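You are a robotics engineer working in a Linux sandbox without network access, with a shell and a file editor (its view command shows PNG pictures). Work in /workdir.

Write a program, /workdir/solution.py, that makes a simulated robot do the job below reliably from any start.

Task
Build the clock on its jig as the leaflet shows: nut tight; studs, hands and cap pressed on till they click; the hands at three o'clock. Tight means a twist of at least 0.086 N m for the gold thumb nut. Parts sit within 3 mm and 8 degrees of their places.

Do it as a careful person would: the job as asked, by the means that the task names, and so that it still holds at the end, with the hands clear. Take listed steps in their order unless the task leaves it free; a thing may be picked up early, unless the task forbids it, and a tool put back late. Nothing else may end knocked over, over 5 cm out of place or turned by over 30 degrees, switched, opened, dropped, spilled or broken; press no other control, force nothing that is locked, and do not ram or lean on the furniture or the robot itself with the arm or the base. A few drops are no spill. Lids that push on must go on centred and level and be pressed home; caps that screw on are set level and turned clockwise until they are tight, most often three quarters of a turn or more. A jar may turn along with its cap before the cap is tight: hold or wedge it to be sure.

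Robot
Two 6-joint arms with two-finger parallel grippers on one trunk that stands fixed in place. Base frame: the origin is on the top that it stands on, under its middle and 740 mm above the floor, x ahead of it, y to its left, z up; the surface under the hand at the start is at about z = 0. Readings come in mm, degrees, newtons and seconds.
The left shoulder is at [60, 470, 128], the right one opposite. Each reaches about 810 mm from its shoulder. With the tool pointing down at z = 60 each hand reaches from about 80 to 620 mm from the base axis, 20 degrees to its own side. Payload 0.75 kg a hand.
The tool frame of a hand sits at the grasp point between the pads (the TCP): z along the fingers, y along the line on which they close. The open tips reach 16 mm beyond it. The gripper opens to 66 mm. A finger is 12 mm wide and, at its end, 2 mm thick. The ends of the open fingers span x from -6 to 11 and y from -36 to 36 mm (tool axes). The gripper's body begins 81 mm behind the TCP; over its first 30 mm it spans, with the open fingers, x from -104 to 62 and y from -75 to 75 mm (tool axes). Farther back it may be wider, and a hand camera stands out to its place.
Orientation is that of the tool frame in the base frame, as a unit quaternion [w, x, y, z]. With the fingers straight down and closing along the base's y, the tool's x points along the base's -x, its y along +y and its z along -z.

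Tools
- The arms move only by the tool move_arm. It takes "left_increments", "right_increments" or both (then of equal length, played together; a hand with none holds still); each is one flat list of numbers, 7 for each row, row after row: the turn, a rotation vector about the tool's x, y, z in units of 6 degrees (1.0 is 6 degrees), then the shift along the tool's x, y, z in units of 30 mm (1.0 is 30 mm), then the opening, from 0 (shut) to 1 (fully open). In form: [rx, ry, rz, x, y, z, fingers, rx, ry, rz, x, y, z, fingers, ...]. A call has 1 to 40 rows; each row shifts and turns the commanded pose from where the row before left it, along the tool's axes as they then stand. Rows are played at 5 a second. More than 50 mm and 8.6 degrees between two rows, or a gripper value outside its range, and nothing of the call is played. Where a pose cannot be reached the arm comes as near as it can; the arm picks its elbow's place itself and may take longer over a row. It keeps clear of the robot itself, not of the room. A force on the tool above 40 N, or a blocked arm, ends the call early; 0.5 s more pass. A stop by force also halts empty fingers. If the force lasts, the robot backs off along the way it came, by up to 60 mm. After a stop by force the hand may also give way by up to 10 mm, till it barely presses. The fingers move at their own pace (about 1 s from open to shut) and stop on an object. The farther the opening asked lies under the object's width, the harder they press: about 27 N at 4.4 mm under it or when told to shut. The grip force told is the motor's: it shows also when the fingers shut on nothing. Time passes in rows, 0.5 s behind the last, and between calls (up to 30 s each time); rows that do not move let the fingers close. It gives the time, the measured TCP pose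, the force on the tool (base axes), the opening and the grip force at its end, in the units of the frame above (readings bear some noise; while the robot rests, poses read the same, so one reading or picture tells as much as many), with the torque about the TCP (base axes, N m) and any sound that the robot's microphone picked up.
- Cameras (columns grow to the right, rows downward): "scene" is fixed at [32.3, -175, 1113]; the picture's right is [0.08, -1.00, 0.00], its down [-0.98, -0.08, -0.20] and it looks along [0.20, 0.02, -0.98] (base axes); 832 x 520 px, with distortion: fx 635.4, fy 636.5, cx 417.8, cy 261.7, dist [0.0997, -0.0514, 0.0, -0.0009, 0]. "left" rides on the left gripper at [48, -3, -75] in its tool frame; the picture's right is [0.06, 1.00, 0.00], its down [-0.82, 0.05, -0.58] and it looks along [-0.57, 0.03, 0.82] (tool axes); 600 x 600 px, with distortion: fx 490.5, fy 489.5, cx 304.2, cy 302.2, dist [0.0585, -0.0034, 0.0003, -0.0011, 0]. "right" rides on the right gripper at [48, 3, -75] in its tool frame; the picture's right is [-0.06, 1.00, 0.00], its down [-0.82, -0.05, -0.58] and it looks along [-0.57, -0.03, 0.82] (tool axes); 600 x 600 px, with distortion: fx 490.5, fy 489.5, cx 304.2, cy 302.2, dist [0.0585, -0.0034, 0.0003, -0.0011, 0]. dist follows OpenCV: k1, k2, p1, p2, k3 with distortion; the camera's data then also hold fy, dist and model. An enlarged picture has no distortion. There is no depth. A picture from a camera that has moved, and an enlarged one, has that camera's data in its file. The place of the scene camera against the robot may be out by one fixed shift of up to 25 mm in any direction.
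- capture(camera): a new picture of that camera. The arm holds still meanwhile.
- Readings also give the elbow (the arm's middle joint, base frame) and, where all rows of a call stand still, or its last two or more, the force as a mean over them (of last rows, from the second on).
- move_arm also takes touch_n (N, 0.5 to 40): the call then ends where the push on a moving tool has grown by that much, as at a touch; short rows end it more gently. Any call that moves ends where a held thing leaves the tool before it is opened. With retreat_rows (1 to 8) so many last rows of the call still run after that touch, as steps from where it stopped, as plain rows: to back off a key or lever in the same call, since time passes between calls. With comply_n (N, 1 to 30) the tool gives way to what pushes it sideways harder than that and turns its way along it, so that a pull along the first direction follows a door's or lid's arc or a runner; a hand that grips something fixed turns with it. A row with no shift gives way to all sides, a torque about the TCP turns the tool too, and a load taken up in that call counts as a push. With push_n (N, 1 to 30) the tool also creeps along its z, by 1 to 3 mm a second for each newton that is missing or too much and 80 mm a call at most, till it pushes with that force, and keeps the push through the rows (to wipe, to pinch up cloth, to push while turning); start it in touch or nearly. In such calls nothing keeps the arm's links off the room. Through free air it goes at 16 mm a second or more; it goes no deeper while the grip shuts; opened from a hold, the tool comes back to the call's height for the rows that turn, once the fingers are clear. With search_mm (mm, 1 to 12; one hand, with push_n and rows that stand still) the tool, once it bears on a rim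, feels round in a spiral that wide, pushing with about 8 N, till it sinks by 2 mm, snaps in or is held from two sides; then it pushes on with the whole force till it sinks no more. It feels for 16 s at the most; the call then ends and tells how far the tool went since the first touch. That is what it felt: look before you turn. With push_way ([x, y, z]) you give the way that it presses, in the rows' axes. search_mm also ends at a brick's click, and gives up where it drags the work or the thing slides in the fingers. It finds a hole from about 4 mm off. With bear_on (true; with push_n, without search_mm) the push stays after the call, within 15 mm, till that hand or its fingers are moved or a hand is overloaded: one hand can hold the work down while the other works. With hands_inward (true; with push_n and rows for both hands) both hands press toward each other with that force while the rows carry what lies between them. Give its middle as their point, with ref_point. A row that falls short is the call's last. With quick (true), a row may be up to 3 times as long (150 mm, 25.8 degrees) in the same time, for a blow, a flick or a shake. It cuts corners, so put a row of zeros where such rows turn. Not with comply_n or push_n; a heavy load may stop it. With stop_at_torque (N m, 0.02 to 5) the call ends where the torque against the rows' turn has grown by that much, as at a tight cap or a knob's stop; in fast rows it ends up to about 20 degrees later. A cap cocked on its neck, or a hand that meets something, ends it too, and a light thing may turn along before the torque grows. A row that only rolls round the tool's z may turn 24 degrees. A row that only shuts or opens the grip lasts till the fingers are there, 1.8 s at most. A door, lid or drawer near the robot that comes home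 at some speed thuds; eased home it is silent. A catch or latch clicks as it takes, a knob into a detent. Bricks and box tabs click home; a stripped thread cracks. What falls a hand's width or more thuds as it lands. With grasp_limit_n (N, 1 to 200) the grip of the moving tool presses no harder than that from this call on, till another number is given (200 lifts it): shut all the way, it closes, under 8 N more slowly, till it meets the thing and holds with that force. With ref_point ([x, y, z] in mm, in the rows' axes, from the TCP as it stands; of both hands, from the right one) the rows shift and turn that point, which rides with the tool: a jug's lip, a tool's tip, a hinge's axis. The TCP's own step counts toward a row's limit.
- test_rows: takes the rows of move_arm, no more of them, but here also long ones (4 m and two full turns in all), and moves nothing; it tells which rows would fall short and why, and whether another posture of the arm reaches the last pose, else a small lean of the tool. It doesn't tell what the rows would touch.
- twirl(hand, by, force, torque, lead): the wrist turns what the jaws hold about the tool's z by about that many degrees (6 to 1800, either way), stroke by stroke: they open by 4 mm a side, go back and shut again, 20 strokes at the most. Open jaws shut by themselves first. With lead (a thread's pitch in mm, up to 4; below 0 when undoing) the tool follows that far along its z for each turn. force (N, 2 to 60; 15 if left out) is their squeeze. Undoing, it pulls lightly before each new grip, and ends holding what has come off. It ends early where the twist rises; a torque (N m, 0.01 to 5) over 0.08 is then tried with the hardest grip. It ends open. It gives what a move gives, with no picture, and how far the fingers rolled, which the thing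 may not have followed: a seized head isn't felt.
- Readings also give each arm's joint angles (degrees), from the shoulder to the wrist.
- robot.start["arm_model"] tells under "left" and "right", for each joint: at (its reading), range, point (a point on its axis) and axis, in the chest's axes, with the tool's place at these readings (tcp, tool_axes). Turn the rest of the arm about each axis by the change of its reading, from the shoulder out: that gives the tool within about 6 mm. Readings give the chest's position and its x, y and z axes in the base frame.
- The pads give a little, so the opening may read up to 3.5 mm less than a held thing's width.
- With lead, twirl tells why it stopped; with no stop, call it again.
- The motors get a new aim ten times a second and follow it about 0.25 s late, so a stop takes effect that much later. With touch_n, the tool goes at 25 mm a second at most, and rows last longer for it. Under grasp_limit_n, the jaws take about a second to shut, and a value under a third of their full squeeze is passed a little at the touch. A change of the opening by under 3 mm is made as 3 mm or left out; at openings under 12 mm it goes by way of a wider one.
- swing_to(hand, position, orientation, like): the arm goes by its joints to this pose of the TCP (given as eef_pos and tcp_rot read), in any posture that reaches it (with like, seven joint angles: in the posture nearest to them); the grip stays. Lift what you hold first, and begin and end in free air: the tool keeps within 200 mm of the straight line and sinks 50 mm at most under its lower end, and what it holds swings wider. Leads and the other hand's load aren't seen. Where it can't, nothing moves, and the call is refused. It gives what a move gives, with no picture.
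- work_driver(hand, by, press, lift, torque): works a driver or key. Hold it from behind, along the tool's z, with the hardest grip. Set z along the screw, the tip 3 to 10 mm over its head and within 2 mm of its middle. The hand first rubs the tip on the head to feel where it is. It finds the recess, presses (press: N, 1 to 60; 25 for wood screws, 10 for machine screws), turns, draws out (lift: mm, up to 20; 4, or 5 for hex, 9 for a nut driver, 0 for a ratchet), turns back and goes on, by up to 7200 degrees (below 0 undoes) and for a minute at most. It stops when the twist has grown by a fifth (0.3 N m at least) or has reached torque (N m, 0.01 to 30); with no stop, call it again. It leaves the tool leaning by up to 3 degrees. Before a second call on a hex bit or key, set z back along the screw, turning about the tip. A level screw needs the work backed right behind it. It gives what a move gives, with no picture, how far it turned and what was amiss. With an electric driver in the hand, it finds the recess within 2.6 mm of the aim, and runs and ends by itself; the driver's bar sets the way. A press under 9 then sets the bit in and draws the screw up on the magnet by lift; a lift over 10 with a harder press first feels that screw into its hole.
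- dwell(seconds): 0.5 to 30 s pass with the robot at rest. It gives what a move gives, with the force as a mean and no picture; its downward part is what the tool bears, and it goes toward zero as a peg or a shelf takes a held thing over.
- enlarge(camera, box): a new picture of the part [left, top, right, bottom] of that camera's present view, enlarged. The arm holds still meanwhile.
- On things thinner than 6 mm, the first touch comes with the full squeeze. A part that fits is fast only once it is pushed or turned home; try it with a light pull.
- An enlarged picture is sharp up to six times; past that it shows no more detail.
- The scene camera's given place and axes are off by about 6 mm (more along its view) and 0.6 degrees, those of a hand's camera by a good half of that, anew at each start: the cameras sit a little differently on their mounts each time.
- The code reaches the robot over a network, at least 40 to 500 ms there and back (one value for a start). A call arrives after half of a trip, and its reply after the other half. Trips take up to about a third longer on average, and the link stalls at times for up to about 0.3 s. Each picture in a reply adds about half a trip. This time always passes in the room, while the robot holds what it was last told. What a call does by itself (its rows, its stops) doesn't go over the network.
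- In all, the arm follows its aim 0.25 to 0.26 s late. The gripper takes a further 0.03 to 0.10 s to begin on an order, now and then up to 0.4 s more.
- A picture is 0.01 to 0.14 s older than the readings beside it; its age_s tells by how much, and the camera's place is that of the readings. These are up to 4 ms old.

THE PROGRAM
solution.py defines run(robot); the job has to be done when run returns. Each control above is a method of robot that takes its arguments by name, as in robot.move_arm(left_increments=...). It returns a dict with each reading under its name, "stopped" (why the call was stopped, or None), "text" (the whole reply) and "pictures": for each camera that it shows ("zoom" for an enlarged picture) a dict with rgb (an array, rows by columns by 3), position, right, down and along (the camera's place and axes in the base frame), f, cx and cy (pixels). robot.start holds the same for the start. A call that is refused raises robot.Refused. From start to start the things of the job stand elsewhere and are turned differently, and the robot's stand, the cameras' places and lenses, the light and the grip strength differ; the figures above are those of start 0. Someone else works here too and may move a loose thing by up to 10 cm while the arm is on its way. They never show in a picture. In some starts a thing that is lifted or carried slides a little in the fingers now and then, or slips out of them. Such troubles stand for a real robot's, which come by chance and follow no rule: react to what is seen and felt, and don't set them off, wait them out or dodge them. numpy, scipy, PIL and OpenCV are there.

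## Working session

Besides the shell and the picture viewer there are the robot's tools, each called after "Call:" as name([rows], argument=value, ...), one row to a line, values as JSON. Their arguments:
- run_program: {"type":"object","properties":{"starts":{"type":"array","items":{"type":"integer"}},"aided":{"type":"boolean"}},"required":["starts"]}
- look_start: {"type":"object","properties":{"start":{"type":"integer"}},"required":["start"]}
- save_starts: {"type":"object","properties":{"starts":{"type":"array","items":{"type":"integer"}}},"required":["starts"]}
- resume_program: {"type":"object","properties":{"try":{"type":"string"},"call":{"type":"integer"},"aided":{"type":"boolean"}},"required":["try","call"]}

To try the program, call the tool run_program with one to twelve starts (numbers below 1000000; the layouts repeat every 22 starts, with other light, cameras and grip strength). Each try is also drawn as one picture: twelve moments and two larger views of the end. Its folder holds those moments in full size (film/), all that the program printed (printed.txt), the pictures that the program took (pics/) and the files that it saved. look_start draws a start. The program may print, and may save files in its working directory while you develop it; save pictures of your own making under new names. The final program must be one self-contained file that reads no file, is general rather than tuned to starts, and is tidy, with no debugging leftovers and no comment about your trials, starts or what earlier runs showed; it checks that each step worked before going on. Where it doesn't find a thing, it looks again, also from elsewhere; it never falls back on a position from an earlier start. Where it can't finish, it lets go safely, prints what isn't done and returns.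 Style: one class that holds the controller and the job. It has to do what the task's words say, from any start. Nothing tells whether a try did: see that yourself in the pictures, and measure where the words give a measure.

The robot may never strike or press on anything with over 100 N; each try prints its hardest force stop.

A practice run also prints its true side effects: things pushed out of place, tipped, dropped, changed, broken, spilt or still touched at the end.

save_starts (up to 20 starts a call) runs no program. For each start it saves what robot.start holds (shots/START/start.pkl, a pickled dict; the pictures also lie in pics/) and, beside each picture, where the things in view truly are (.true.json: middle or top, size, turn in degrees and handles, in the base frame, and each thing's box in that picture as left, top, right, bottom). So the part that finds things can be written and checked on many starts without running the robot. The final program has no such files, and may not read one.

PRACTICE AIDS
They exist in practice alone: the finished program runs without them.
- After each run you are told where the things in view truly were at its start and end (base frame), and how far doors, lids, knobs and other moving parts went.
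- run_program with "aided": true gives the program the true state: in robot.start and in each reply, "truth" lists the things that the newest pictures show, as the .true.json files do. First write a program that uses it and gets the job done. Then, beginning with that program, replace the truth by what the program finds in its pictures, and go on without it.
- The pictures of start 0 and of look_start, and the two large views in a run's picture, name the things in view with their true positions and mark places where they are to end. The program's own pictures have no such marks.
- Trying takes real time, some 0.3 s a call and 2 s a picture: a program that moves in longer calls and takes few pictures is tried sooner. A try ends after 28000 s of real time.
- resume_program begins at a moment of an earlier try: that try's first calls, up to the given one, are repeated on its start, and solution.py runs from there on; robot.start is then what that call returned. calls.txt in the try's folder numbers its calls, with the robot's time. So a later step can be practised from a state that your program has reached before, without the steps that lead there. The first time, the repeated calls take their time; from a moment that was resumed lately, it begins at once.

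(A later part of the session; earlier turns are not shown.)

View /workdir/runs/029_start41/film.png

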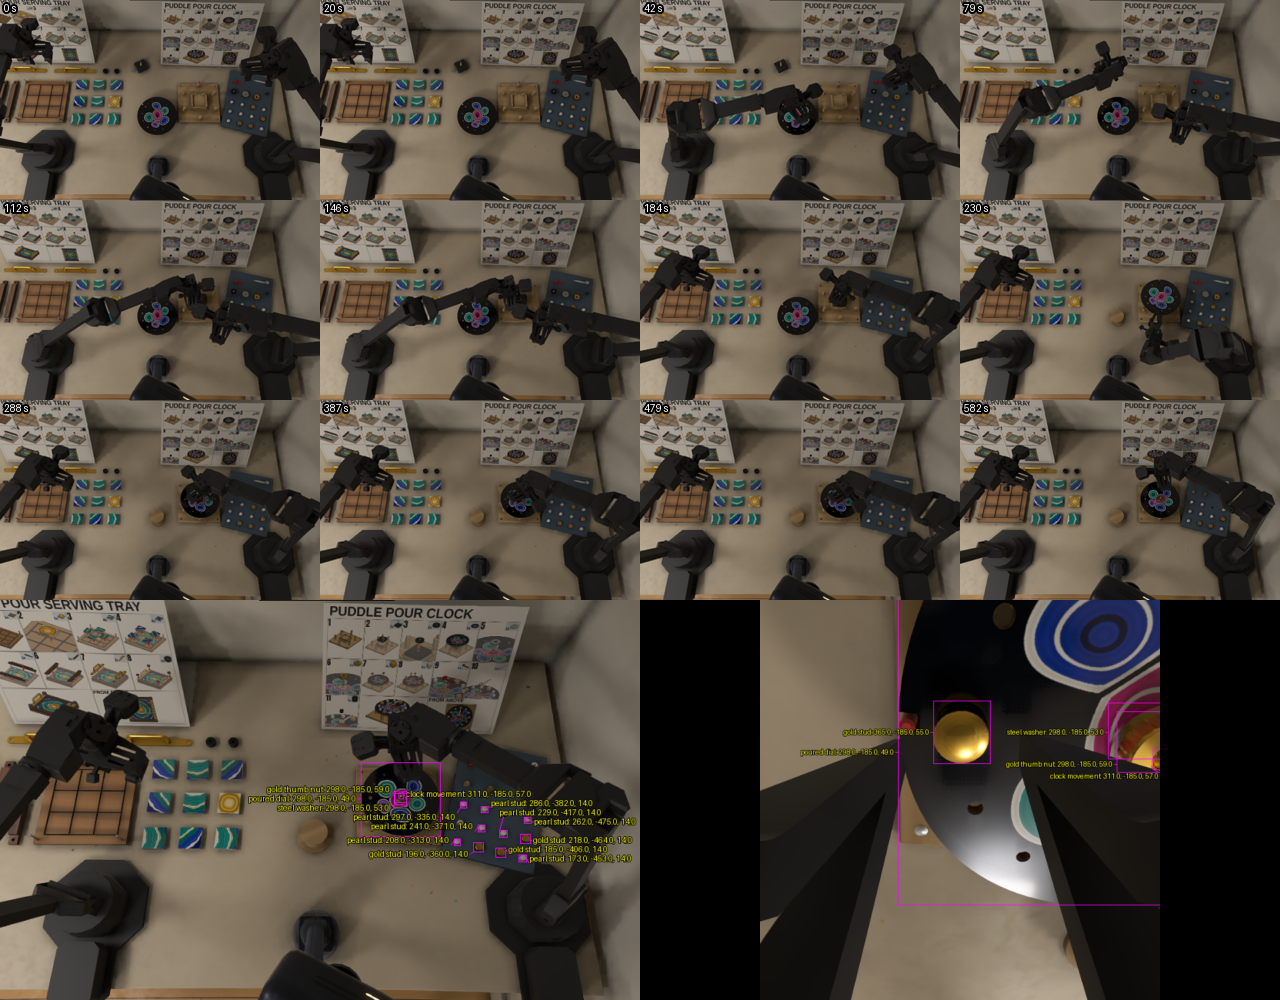

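Call:
run_program(starts=[5,12,14,15,16,17,18,21,41,42,28,25], aided=true)

```text
start 5: the program ran to its end; ended at 1139 s after 719 calls; force stops 0; side effects: none; picture: runs/030_start5/film.png
truly, at the start (base frame, mm): clock movement middle [544.0, 72.0, 30.0], turned -26.0 degrees; poured dial middle [214.0, -8.0, 43.0], turned -55.0 degrees; rubber washer middle [388.0, -357.0, 22.0], turned 88.0 degrees; steel washer middle [386.0, -411.0, 21.0], turned 88.0 degrees; gold thumb nut middle [384.0, -463.0, 16.0], turned 88.0 degrees; gold stud middle [284.0, -497.0, 14.0], turned 88.0 degrees; gold stud middle [331.0, -451.0, 14.0], turned 88.0 degrees; gold stud middle [241.0, -399.0, 14.0], turned 88.0 degrees; gold stud middle [240.0, -447.0, 14.0], turned 88.0 degrees; pearl stud middle [243.0, -351.0, 14.0], turned 88.0 degrees; pearl stud middle [287.0, -401.0, 14.0], turned 88.0 degrees; pearl stud middle [238.0, -495.0, 14.0], turned 88.0 degrees; pearl stud middle [335.0, -355.0, 14.0], turned 88.0 degrees; pearl stud middle [286.0, -449.0, 14.0], turned 88.0 degrees; pearl stud middle [330.0, -499.0, 14.0], turned 88.0 degrees; pearl stud middle [333.0, -403.0, 14.0], turned 88.0 degrees
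truly, at the end (base frame, mm): clock movement middle [364.0, -198.0, 64.0], turned -79.0 degrees; poured dial middle [351.0, -201.0, 56.0], turned -79.0 degrees; steel washer middle [351.0, -201.0, 60.0], turned 133.0 degrees; gold thumb nut middle [351.0, -200.0, 66.0], turned 109.0 degrees; gold stud middle [363.0, -266.0, 69.0], turned 113.0 degrees; gold stud middle [416.0, -188.0, 63.0], turned -171.0 degrees; gold stud middle [285.0, -214.0, 60.0], turned 129.0 degrees; gold stud middle [338.0, -135.0, 55.0], turned 69.0 degrees; pearl stud middle [373.0, -138.0, 57.0], turned 39.0 degrees; pearl stud middle [287.0, -179.0, 57.0], turned 129.0 degrees; pearl stud middle [401.0, -157.0, 60.0], turned -111.0 degrees; pearl stud middle [414.0, -222.0, 67.0], turned 144.0 degrees; pearl stud middle [307.0, -150.0, 55.0], turned 99.0 degrees; pearl stud middle [329.0, -264.0, 67.0], turned 113.0 degrees; pearl stud middle [394.0, -251.0, 69.0], turned 129.0 degrees; pearl stud middle [300.0, -245.0, 64.0], turned 131.0 degrees
minute hand: it is not where it was
cap: it did not stay in its place
Stopped: the dial was not found. Not done: cap.

start 12: the program ran to its end; ended at 999 s after 688 calls; force stops 0; side effects: none; picture: runs/030_start12/film.png
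truly, at the start (base frame, mm): clock movement middle [477.0, 77.0, 30.0], turned -18.0 degrees; poured dial middle [242.0, 70.0, 43.0], turned -74.0 degrees; rubber washer middle [345.0, -361.0, 22.0], turned 90.0 degrees; steel washer middle [344.0, -415.0, 21.0], turned 90.0 degrees; gold thumb nut middle [344.0, -467.0, 16.0], turned 90.0 degrees; gold stud middle [245.0, -505.0, 14.0], turned 90.0 degrees; gold stud middle [291.0, -457.0, 14.0], turned 90.0 degrees; gold stud middle [199.0, -409.0, 14.0], turned 90.0 degrees; gold stud middle [199.0, -457.0, 14.0], turned 90.0 degrees; pearl stud middle [200.0, -361.0, 14.0], turned 90.0 degrees; pearl stud middle [245.0, -409.0, 14.0], turned 90.0 degrees; pearl stud middle [199.0, -505.0, 14.0], turned 90.0 degrees; pearl stud middle [292.0, -361.0, 14.0], turned 90.0 degrees; pearl stud middle [245.0, -457.0, 14.0], turned 90.0 degrees; pearl stud middle [291.0, -505.0, 14.0], turned 90.0 degrees; pearl stud middle [291.0, -409.0, 14.0], turned 90.0 degrees
truly, at the end (base frame, mm): clock movement middle [311.0, -185.0, 57.0], turned -90.0 degrees; poured dial middle [297.0, -186.0, 49.0], turned -90.0 degrees; rubber washer middle [297.0, -185.0, 44.0], turned 119.0 degrees; steel washer middle [297.0, -186.0, 53.0], turned 124.0 degrees; gold thumb nut middle [298.0, -185.0, 59.0], turned 88.0 degrees; gold stud middle [298.0, -253.0, 55.0], turned 165.0 degrees; gold stud middle [364.0, -185.0, 55.0], turned -180.0 degrees; gold stud middle [230.0, -186.0, 55.0], turned 120.0 degrees; gold stud middle [297.0, -119.0, 55.0], turned 75.0 degrees; pearl stud middle [330.0, -128.0, 55.0], turned 15.0 degrees; pearl stud middle [239.0, -153.0, 55.0], turned 121.0 degrees; pearl stud middle [355.0, -152.0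, 55.0], turned -149.0 degrees; pearl stud middle [356.0, -219.0, 55.0], turned 135.0 degrees; pearl stud middle [263.0, -128.0, 55.0], turned 90.0 degrees; pearl stud middle [264.0, -244.0, 55.0], turned 105.0 degrees; pearl stud middle [331.0, -244.0, 55.0], turned 120.0 degrees

start 14: the program ran to its end; ended at 893 s after 675 calls; force stops 0; side effects: none; picture: runs/030_start14/film.png
truly, at the start (base frame, mm): clock movement middle [419.0, 54.0, 30.0], turned -8.0 degrees; poured dial middle [249.0, 63.0, 43.0], turned -80.0 degrees; rubber washer middle [344.0, -326.0, 22.0], turned 86.0 degrees; steel washer middle [341.0, -380.0, 21.0], turned 86.0 degrees; gold thumb nut middle [337.0, -432.0, 16.0], turned 86.0 degrees; gold stud middle [236.0, -463.0, 14.0], turned 86.0 degrees; gold stud middle [285.0, -419.0, 14.0], turned 86.0 degrees; gold stud middle [196.0, -364.0, 14.0], turned 86.0 degrees; gold stud middle [193.0, -412.0, 14.0], turned 86.0 degrees; pearl stud middle [200.0, -316.0, 14.0], turned 86.0 degrees; pearl stud middle [242.0, -368.0, 14.0], turned 86.0 degrees; pearl stud middle [190.0, -460.0, 14.0], turned 86.0 degrees; pearl stud middle [291.0, -323.0, 14.0], turned 86.0 degrees; pearl stud middle [239.0, -415.0, 14.0], turned 86.0 degrees; pearl stud middle [282.0, -466.0, 14.0], turned 86.0 degrees; pearl stud middle [288.0, -371.0, 14.0], turned 86.0 degrees
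truly, at the end (base frame, mm): clock movement middle [311.0, -185.0, 57.0], turned -90.0 degrees; poured dial middle [297.0, -185.0, 49.0], turned -90.0 degrees; steel washer middle [297.0, -185.0, 53.0], turned 114.0 degrees; gold thumb nut middle [298.0, -185.0, 59.0], turned 98.0 degrees; gold stud middle [297.0, -252.0, 55.0], turned 115.0 degrees; gold stud middle [364.0, -185.0, 55.0], turned 176.0 degrees; gold stud middle [297.0, -118.0, 55.0], turned 56.0 degrees; pearl stud middle [331.0, -127.0, 55.0], turned 26.0 degrees; pearl stud middle [239.0, -152.0, 55.0], turned 11.0 degrees; pearl stud middle [355.0, -152.0, 55.0], turned -139.0 degrees; pearl stud middle [355.0, -219.0, 55.0], turned 146.0 degrees; pearl stud middle [264.0, -127.0, 55.0], turned 86.0 degrees; pearl stud middle [263.0, -243.0, 55.0], turned 116.0 degrees; pearl stud middle [330.0, -243.0, 55.0], turned 116.0 degrees; pearl stud middle [239.0, -219.0, 55.0], turned 115.0 degrees; short hour hand middle [298.0, -203.0, 69.0], turned -90.0 degrees

start 15: the program ran to its end; ended at 987 s after 763 calls; force stops 0; side effects: none; picture: runs/030_start15/film.png
truly, at the start (base frame, mm): clock movement middle [468.0, 122.0, 30.0], turned -15.0 degrees; poured dial middle [234.0, 29.0, 43.0], turned -42.0 degrees; rubber washer middle [336.0, -324.0, 22.0], turned 97.0 degrees; steel washer middle [343.0, -378.0, 21.0], turned 97.0 degrees; gold thumb nut middle [350.0, -429.0, 16.0], turned 97.0 degrees; gold stud middle [257.0, -480.0, 14.0], turned 97.0 degrees; gold stud middle [296.0, -426.0, 14.0], turned 97.0 degrees; gold stud middle [199.0, -390.0, 14.0], turned 97.0 degrees; gold stud middle [205.0, -438.0, 14.0], turned 97.0 degrees; pearl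 stud middle [192.0, -343.0, 14.0], turned 97.0 degrees; pearl stud middle [244.0, -384.0, 14.0], turned 97.0 degrees; pearl stud middle [211.0, -486.0, 14.0], turned 97.0 degrees; pearl stud middle [284.0, -331.0, 14.0], turned 97.0 degrees; pearl stud middle [251.0, -432.0, 14.0], turned 97.0 degrees; pearl stud middle [302.0, -474.0, 14.0], turned 97.0 degrees; pearl stud middle [290.0, -378.0, 14.0], turned 97.0 degrees
truly, at the end (base frame, mm): clock movement middle [311.0, -185.0, 57.0], turned -90.0 degrees; poured dial middle [297.0, -185.0, 49.0], turned -90.0 degrees; rubber washer middle [298.0, -185.0, 44.0], turned 126.0 degrees; steel washer middle [297.0, -185.0, 53.0], turned 127.0 degrees; gold thumb nut middle [298.0, -185.0, 59.0], turned 87.0 degrees; gold stud middle [298.0, -252.0, 55.0], turned 127.0 degrees; gold stud middle [364.0, -185.0, 55.0], turned 173.0 degrees; gold stud middle [230.0, -186.0, 55.0], turned 127.0 degrees; gold stud middle [297.0, -118.0, 55.0], turned 52.0 degrees; pearl stud middle [330.0, -127.0, 55.0], turned 38.0 degrees; pearl stud middle [239.0, -152.0, 55.0], turned 113.0 degrees; pearl stud middle [355.0, -151.0, 55.0], turned -127.0 degrees; pearl stud middle [355.0, -218.0, 55.0], turned 158.0 degrees; pearl stud middle [263.0, -127.0, 55.0], turned 83.0 degrees; pearl stud middle [264.0, -243.0, 55.0], turned 127.0 degrees; pearl stud middle [331.0, -243.0, 55.0], turned 128.0 degrees
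movement: it doesn't lie in its nest
movement: it doesn't lie in its nest
movement: it doesn't lie in its nest

start 16: the program ran to its end; ended at 936 s after 730 calls; force stops 0; side effects: none; picture: runs/030_start16/film.png
truly, at the start (base frame, mm): clock movement middle [393.0, 60.0, 30.0], turned 13.0 degrees; poured dial middle [187.0, 26.0, 43.0], turned -51.0 degrees; rubber washer middle [370.0, -371.0, 22.0], turned 83.0 degrees; steel washer middle [364.0, -425.0, 21.0], turned 83.0 degrees; gold thumb nut middle [357.0, -476.0, 16.0], turned 83.0 degrees; gold stud middle [254.0, -502.0, 14.0], turned 83.0 degrees; gold stud middle [306.0, -460.0, 14.0], turned 83.0 degrees; gold stud middle [221.0, -401.0, 14.0], turned 83.0 degrees; gold stud middle [215.0, -448.0, 14.0], turned 83.0 degrees; pearl stud middle [227.0, -353.0, 14.0], turned 83.0 degrees; pearl stud middle [266.0, -406.0, 14.0], turned 83.0 degrees; pearl stud middle [209.0, -496.0, 14.0], turned 83.0 degrees; pearl stud middle [318.0, -365.0, 14.0], turned 83.0 degrees; pearl stud middle [260.0, -454.0, 14.0], turned 83.0 degrees; pearl stud middle [300.0, -507.0, 14.0], turned 83.0 degrees; pearl stud middle [312.0, -412.0, 14.0], turned 83.0 degrees
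truly, at the end (base frame, mm): clock movement middle [361.0, -185.0, 57.0], turned -90.0 degrees; poured dial middle [348.0, -184.0, 49.0], turned -90.0 degrees; steel washer middle [348.0, -184.0, 53.0], turned 131.0 degrees; gold thumb nut middle [348.0, -185.0, 59.0], turned 79.0 degrees; gold stud middle [348.0, -251.0, 55.0], turned -7.0 degrees; gold stud middle [415.0, -184.0, 55.0], turned 172.0 degrees; gold stud middle [281.0, -184.0, 55.0], turned 97.0 degrees; gold stud middle [348.0, -117.0, 55.0], turned 53.0 degrees; pearl stud middle [381.0, -126.0, 55.0], turned -97.0 degrees; pearl stud middle [290.0, -151.0, 55.0], turned 113.0 degrees; pearl stud middle [406.0, -151.0, 55.0], turned -142.0 degrees; pearl stud middle [406.0, -218.0, 55.0], turned 128.0 degrees; pearl stud middle [314.0, -126.0, 55.0], turned 83.0 degrees; pearl stud middle [314.0, -242.0, 55.0], turned 98.0 degrees; pearl stud middle [381.0, -242.0, 55.0], turned 113.0 degrees; pearl stud middle [290.0, -218.0, 55.0], turned 114.0 degrees
movement: it is not where it was
movement: it doesn't lie in its nest

start 17: the program ran to its end; ended at 1034 s after 677 calls; force stops 0; side effects: none; picture: runs/030_start17/film.png
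truly, at the start (base frame, mm): clock movement middle [418.0, 77.0, 30.0], turned -9.0 degrees; poured dial middle [215.0, 63.0, 43.0], turned -56.0 degrees; rubber washer middle [324.0, -319.0, 22.0], turned 95.0 degrees; steel washer middle [329.0, -372.0, 21.0], turned 95.0 degrees; gold thumb nut middle [333.0, -424.0, 16.0], turned 95.0 degrees; gold stud middle [237.0, -470.0, 14.0], turned 95.0 degrees; gold stud middle [279.0, -419.0, 14.0], turned 95.0 degrees; gold stud middle [184.0, -379.0, 14.0], turned 95.0 degrees; gold stud middle [188.0, -426.0, 14.0], turned 95.0 degrees; pearl stud middle [180.0, -331.0, 14.0], turned 95.0 degrees; pearl stud middle [229.0, -375.0, 14.0], turned 95.0 degrees; pearl stud middle [192.0, -474.0, 14.0], turned 95.0 degrees; pearl stud middle [271.0, -323.0, 14.0], turned 95.0 degrees; pearl stud middle [233.0, -422.0, 14.0], turned 95.0 degrees; pearl stud middle [283.0, -466.0, 14.0], turned 95.0 degrees; pearl stud middle [275.0, -371.0, 14.0], turned 95.0 degrees
truly, at the end (base frame, mm): clock movement middle [311.0, -185.0, 57.0], turned -90.0 degrees; poured dial middle [298.0, -184.0, 49.0], turned -90.0 degrees; steel washer middle [298.0, -185.0, 53.0], turned 117.0 degrees; gold thumb nut middle [298.0, -185.0, 59.0], turned 96.0 degrees; gold stud middle [298.0, -251.0, 55.0], turned 125.0 degrees; gold stud middle [365.0, -184.0, 55.0], turned -175.0 degrees; gold stud middle [231.0, -184.0, 55.0], turned 125.0 degrees; gold stud middle [298.0, -117.0, 55.0], turned 65.0 degrees; pearl stud middle [331.0, -126.0, 55.0], turned 20.0 degrees; pearl stud middle [356.0, -151.0, 55.0], turned -129.0 degrees; pearl stud middle [356.0, -218.0, 55.0], turned 156.0 degrees; pearl stud middle [264.0, -126.0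, 55.0], turned 96.0 degrees; pearl stud middle [264.0, -242.0, 55.0], turned 126.0 degrees; pearl stud middle [331.0, -242.0, 55.0], turned 125.0 degrees; pearl stud middle [240.0, -218.0, 55.0], turned -100.0 degrees; short hour hand middle [298.0, -203.0, 69.0], turned -90.0 degrees

start 18: the program ran to its end; ended at 1007 s after 751 calls; force stops 0; side effects: none; picture: runs/030_start18/film.png
truly, at the start (base frame, mm): clock movement middle [424.0, 107.0, 30.0], turned 1.0 degrees; poured dial middle [234.0, 17.0, 43.0], turned -101.0 degrees; rubber washer middle [332.0, -340.0, 22.0], turned 102.0 degrees; steel washer middle [343.0, -393.0, 21.0], turned 102.0 degrees; gold thumb nut middle [354.0, -443.0, 16.0], turned 102.0 degrees; gold stud middle [264.0, -501.0, 14.0], turned 102.0 degrees; gold stud middle [300.0, -444.0, 14.0], turned 102.0 degrees; gold stud middle [200.0, -416.0, 14.0], turned 102.0 degrees; gold stud middle [210.0, -463.0, 14.0], turned 102.0 degrees; pearl stud middle [190.0, -369.0, 14.0], turned 102.0 degrees; pearl stud middle [245.0, -407.0, 14.0], turned 102.0 degrees; pearl stud middle [219.0, -510.0, 14.0], turned 102.0 degrees; pearl stud middle [280.0, -350.0, 14.0], turned 102.0 degrees; pearl stud middle [255.0, -454.0, 14.0], turned 102.0 degrees; pearl stud middle [310.0, -491.0, 14.0], turned 102.0 degrees; pearl stud middle [290.0, -397.0, 14.0], turned 102.0 degrees
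truly, at the end (base frame, mm): clock movement middle [311.0, -185.0, 57.0], turned -90.0 degrees; poured dial middle [297.0, -186.0, 49.0], turned -89.0 degrees; rubber washer middle [298.0, -186.0, 44.0], turned 126.0 degrees; steel washer middle [297.0, -185.0, 53.0], turned 132.0 degrees; gold thumb nut middle [298.0, -185.0, 59.0], turned 92.0 degrees; gold stud middle [298.0, -253.0, 55.0], turned 117.0 degrees; gold stud middle [364.0, -185.0, 55.0], turned 177.0 degrees; gold stud middle [230.0, -186.0, 55.0], turned 132.0 degrees; gold stud middle [296.0, -119.0, 55.0], turned 72.0 degrees; pearl stud middle [330.0, -127.0, 55.0], turned 41.0 degrees; pearl stud middle [239.0, -153.0, 55.0], turned 132.0 degrees; pearl stud middle [355.0, -152.0, 55.0], turned -93.0 degrees; pearl stud middle [355.0, -219.0, 55.0], turned 162.0 degrees; pearl stud middle [263.0, -128.0, 55.0], turned 102.0 degrees; pearl stud middle [264.0, -244.0, 55.0], turned 134.0 degrees; pearl stud middle [331.0, -243.0, 55.0], turned 132.0 degrees
movement: it doesn't lie in its nest
movement: it doesn't lie in its nest

start 21: the program ran to its end; ended at 959 s after 716 calls; force stops 0; side effects: none; picture: runs/030_start21/film.png
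truly, at the start (base frame, mm): clock movement middle [475.0, 113.0, 30.0], turned 29.0 degrees; poured dial middle [239.0, -7.0, 43.0], turned -79.0 degrees; rubber washer middle [353.0, -323.0, 22.0], turned 91.0 degrees; steel washer middle [353.0, -377.0, 21.0], turned 91.0 degrees; gold thumb nut middle [354.0, -429.0, 16.0], turned 91.0 degrees; gold stud middle [255.0, -468.0, 14.0], turned 91.0 degrees; gold stud middle [301.0, -420.0, 14.0], turned 91.0 degrees; gold stud middle [208.0, -373.0, 14.0], turned 91.0 degrees; gold stud middle [209.0, -421.0, 14.0], turned 91.0 degrees; pearl stud middle [208.0, -325.0, 14.0], turned 91.0 degrees; pearl stud middle [254.0, -372.0, 14.0], turned 91.0 degrees; pearl stud middle [209.0, -469.0, 14.0], turned 91.0 degrees; pearl stud middle [300.0, -324.0, 14.0], turned 91.0 degrees; pearl stud middle [255.0, -420.0, 14.0], turned 91.0 degrees; pearl stud middle [301.0, -468.0, 14.0], turned 91.0 degrees; pearl stud middle [300.0, -372.0, 14.0], turned 91.0 degrees
truly, at the end (base frame, mm): clock movement middle [361.0, -185.0, 57.0], turned -90.0 degrees; poured dial middle [349.0, -184.0, 49.0], turned -90.0 degrees; steel washer middle [349.0, -185.0, 53.0], turned 117.0 degrees; gold thumb nut middle [348.0, -185.0, 59.0], turned 90.0 degrees; gold stud middle [349.0, -251.0, 55.0], turned 121.0 degrees; gold stud middle [416.0, -184.0, 55.0], turned 166.0 degrees; gold stud middle [282.0, -184.0, 55.0], turned 121.0 degrees; gold stud middle [349.0, -117.0, 55.0], turned 61.0 degrees; pearl stud middle [382.0, -126.0, 55.0], turned 33.0 degrees; pearl stud middle [291.0, -151.0, 55.0], turned 106.0 degrees; pearl stud middle [407.0, -151.0, 55.0], turned -134.0 degrees; pearl stud middle [407.0, -218.0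, 55.0], turned 151.0 degrees; pearl stud middle [315.0, -126.0, 55.0], turned 91.0 degrees; pearl stud middle [315.0, -242.0, 55.0], turned 122.0 degrees; pearl stud middle [382.0, -242.0, 55.0], turned 121.0 degrees; pearl stud middle [291.0, -218.0, 55.0], turned 120.0 degrees

start 41: the program ran to its end; ended at 291 s after 162 calls; force stops 0; side effects: none; picture: runs/030_start41/film.png
truly, at the start (base frame, mm): clock movement middle [481.0, 102.0, 30.0], turned 28.0 degrees; poured dial middle [221.0, 7.0, 43.0], turned -38.0 degrees; rubber washer middle [349.0, -348.0, 22.0], turned 76.0 degrees; steel washer middle [336.0, -401.0, 21.0], turned 76.0 degrees; gold thumb nut middle [323.0, -451.0, 16.0], turned 76.0 degrees; gold stud middle [218.0, -464.0, 14.0], turned 76.0 degrees; gold stud middle [274.0, -429.0, 14.0], turned 76.0 degrees; gold stud middle [196.0, -360.0, 14.0], turned 76.0 degrees; gold stud middle [185.0, -406.0, 14.0], turned 76.0 degrees; pearl stud middle [208.0, -313.0, 14.0], turned 76.0 degrees; pearl stud middle [241.0, -371.0, 14.0], turned 76.0 degrees; pearl stud middle [173.0, -453.0, 14.0], turned 76.0 degrees; pearl stud middle [297.0, -335.0, 14.0], turned 76.0 degrees; pearl stud middle [229.0, -417.0, 14.0], turned 76.0 degrees; pearl stud middle [262.0, -475.0, 14.0], turned 76.0 degrees; pearl stud middle [286.0, -382.0, 14.0], turned 76.0 degrees
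truly, at the end (base frame, mm): clock movement middle [311.0, -185.0, 63.0], turned -130.0 degrees; poured dial middle [221.0, 7.0, 43.0], turned -38.0 degrees; rubber washer middle [349.0, -348.0, 22.0], turned 76.0 degrees; steel washer middle [336.0, -401.0, 21.0], turned 76.0 degrees; gold thumb nut middle [323.0, -451.0, 16.0], turned 76.0 degrees; gold stud middle [274.0, -429.0, 14.0], turned 76.0 degrees; gold stud middle [196.0, -360.0, 14.0], turned 76.0 degrees; pearl stud middle [297.0, -335.0, 14.0], turned 76.0 degrees; pearl stud middle [262.0, -475.0, 14.0], turned 76.0 degrees; pearl stud middle [286.0, -382.0, 14.0], turned 76.0 degrees; short hour hand middle [398.0, -379.0, 15.0], turned -104.0 degrees; long minute hand middle [403.0, -482.0, 15.0], turned -14.0 degrees; black end cap middle [342.0, -501.0, 16.0], turned 76.0 degrees; blue tile middle [298.0, 370.0, 5.0], turned 88.0 degrees; teal tile middle [213.0, 370.0, 5.0], turned -180.0 degrees; blue tile middle [383.0, 370.0, 5.0], turned 92.0 degrees
movement: it doesn't lie in its nest
movement: it is not where it was
movement: it is not where it was
movement: it is not where it was
movement: it is not where it was
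movement: it is not where it was
Stopped: the movement could not be fitted. Not done: movement, rubber washer, dial, steel washer, nut, gold stud, pearl stud, hour hand, minute hand, cap.

start 42: the program ran to its end; ended at 1334 s after 737 calls; force stops 0; side effects: none; picture: runs/030_start42/film.png
truly, at the start (base frame, mm): clock movement middle [419.0, 93.0, 30.0], turned 19.0 degrees; poured dial middle [228.0, 53.0, 43.0], turned -91.0 degrees; rubber washer middle [320.0, -357.0, 22.0], turned 99.0 degrees; steel washer middle [329.0, -410.0, 21.0], turned 99.0 degrees; gold thumb nut middle [337.0, -461.0, 16.0], turned 99.0 degrees; gold stud middle [245.0, -515.0, 14.0], turned 99.0 degrees; gold stud middle [283.0, -460.0, 14.0], turned 99.0 degrees; gold stud middle [185.0, -427.0, 14.0], turned 99.0 degrees; gold stud middle [192.0, -474.0, 14.0], turned 99.0 degrees; pearl stud middle [177.0, -380.0, 14.0], turned 99.0 degrees; pearl stud middle [230.0, -420.0, 14.0], turned 99.0 degrees; pearl stud middle [200.0, -522.0, 14.0], turned 99.0 degrees; pearl stud middle [268.0, -365.0, 14.0], turned 99.0 degrees; pearl stud middle [238.0, -467.0, 14.0], turned 99.0 degrees; pearl stud middle [291.0, -507.0, 14.0], turned 99.0 degrees; pearl stud middle [276.0, -412.0, 14.0], turned 99.0 degrees
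truly, at the end (base frame, mm): clock movement middle [311.0, -185.0, 57.0], turned -90.0 degrees; poured dial middle [298.0, -185.0, 49.0], turned -90.0 degrees; rubber washer middle [298.0, -185.0, 44.0], turned 126.0 degrees; steel washer middle [298.0, -185.0, 53.0], turned 129.0 degrees; gold thumb nut middle [298.0, -185.0, 59.0], turned 96.0 degrees; gold stud middle [298.0, -252.0, 55.0], turned 114.0 degrees; gold stud middle [365.0, -185.0, 55.0], turned -171.0 degrees; gold stud middle [231.0, -185.0, 55.0], turned 130.0 degrees; gold stud middle [298.0, -118.0, 55.0], turned 84.0 degrees; pearl stud middle [331.0, -127.0, 55.0], turned 24.0 degrees; pearl stud middle [240.0, -152.0, 55.0], turned 129.0 degrees; pearl stud middle [356.0, -152.0, 55.0], turned -140.0 degrees; pearl stud middle [356.0, -219.0, 55.0], turned 144.0 degrees; pearl stud middle [264.0, -127.0, 55.0], turned 114.0 degrees; pearl stud middle [265.0, -243.0, 55.0], turned 9.0 degrees; pearl stud middle [332.0, -243.0, 55.0], turned 129.0 degrees
movement: it is not where it was

start 28: the program ran to its end; ended at 1056 s after 687 calls; force stops 0; side effects: none; picture: runs/030_start28/film.png
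truly, at the start (base frame, mm): clock movement middle [434.0, 100.0, 30.0], turned 31.0 degrees; poured dial middle [197.0, 11.0, 43.0], turned -86.0 degrees; rubber washer middle [354.0, -340.0, 22.0], turned 84.0 degrees; steel washer middle [348.0, -394.0, 21.0], turned 84.0 degrees; gold thumb nut middle [342.0, -446.0, 16.0], turned 84.0 degrees; gold stud middle [240.0, -472.0, 14.0], turned 84.0 degrees; gold stud middle [291.0, -430.0, 14.0], turned 84.0 degrees; gold stud middle [205.0, -372.0, 14.0], turned 84.0 degrees; gold stud middle [199.0, -419.0, 14.0], turned 84.0 degrees; pearl stud middle [210.0, -324.0, 14.0], turned 84.0 degrees; pearl stud middle [250.0, -377.0, 14.0], turned 84.0 degrees; pearl stud middle [194.0, -467.0, 14.0], turned 84.0 degrees; pearl stud middle [301.0, -334.0, 14.0], turned 84.0 degrees; pearl stud middle [245.0, -425.0, 14.0], turned 84.0 degrees; pearl stud middle [285.0, -477.0, 14.0], turned 84.0 degrees; pearl stud middle [296.0, -382.0, 14.0], turned 84.0 degrees
truly, at the end (base frame, mm): poured dial middle [297.0, -186.0, 49.0], turned -89.0 degrees; steel washer middle [297.0, -185.0, 53.0], turned 113.0 degrees; gold thumb nut middle [298.0, -185.0, 59.0], turned 89.0 degrees; gold stud middle [298.0, -253.0, 55.0], turned 115.0 degrees; gold stud middle [364.0, -185.0, 55.0], turned 160.0 degrees; gold stud middle [296.0, -119.0, 55.0], turned 54.0 degrees; pearl stud middle [330.0, -127.0, 55.0], turned 143.0 degrees; pearl stud middle [239.0, -153.0, 55.0], turned 100.0 degrees; pearl stud middle [355.0, -152.0, 55.0], turned -141.0 degrees; pearl stud middle [355.0, -219.0, 55.0], turned 144.0 degrees; pearl stud middle [263.0, -128.0, 55.0], turned 84.0 degrees; pearl stud middle [264.0, -244.0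, 55.0], turned 114.0 degrees; pearl stud middle [331.0, -243.0, 55.0], turned 114.0 degrees; pearl stud middle [239.0, -220.0, 55.0], turned 114.0 degrees; short hour hand middle [298.0, -204.0, 69.0], turned -90.0 degrees; long minute hand middle [325.0, -186.0, 78.0], turned -91.0 degrees
nut: it is not where it was

start 25: the program ran to its end; ended at 914 s after 712 calls; force stops 0; side effects: none; picture: runs/030_start25/film.png
truly, at the start (base frame, mm): clock movement middle [424.0, 90.0, 30.0], turned -31.0 degrees; poured dial middle [201.0, -24.0, 43.0], turned -85.0 degrees; rubber washer middle [334.0, -353.0, 22.0], turned 95.0 degrees; steel washer middle [339.0, -407.0, 21.0], turned 95.0 degrees; gold thumb nut middle [344.0, -459.0, 16.0], turned 95.0 degrees; gold stud middle [249.0, -505.0, 14.0], turned 95.0 degrees; gold stud middle [290.0, -453.0, 14.0], turned 95.0 degrees; gold stud middle [194.0, -414.0, 14.0], turned 95.0 degrees; gold stud middle [199.0, -462.0, 14.0], turned 95.0 degrees; pearl stud middle [190.0, -366.0, 14.0], turned 95.0 degrees; pearl stud middle [240.0, -410.0, 14.0], turned 95.0 degrees; pearl stud middle [203.0, -510.0, 14.0], turned 95.0 degrees; pearl stud middle [282.0, -358.0, 14.0], turned 95.0 degrees; pearl stud middle [245.0, -458.0, 14.0], turned 95.0 degrees; pearl stud middle [295.0, -501.0, 14.0], turned 95.0 degrees; pearl stud middle [286.0, -406.0, 14.0], turned 95.0 degrees
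truly, at the end (base frame, mm): clock movement middle [311.0, -186.0, 57.0], turned -90.0 degrees; poured dial middle [297.0, -186.0, 49.0], turned -89.0 degrees; steel washer middle [297.0, -186.0, 53.0], turned 124.0 degrees; gold thumb nut middle [298.0, -186.0, 59.0], turned 91.0 degrees; gold stud middle [298.0, -253.0, 55.0], turned 6.0 degrees; gold stud middle [364.0, -185.0, 55.0], turned -174.0 degrees; gold stud middle [296.0, -119.0, 55.0], turned 80.0 degrees; pearl stud middle [330.0, -128.0, 55.0], turned 35.0 degrees; pearl stud middle [239.0, -153.0, 55.0], turned 126.0 degrees; pearl stud middle [355.0, -152.0, 55.0], turned -144.0 degrees; pearl stud middle [355.0, -219.0, 55.0], turned 140.0 degrees; pearl stud middle [263.0, -128.0, 55.0], turned 110.0 degrees; pearl stud middle [264.0, -244.0, 55.0], turned 111.0 degrees; pearl stud middle [331.0, -244.0, 55.0], turned 125.0 degrees; pearl stud middle [239.0, -220.0, 55.0], turned 21.0 degrees; short hour hand middle [298.0, -204.0, 69.0], turned -89.0 degrees
movement: it is not where it was
```

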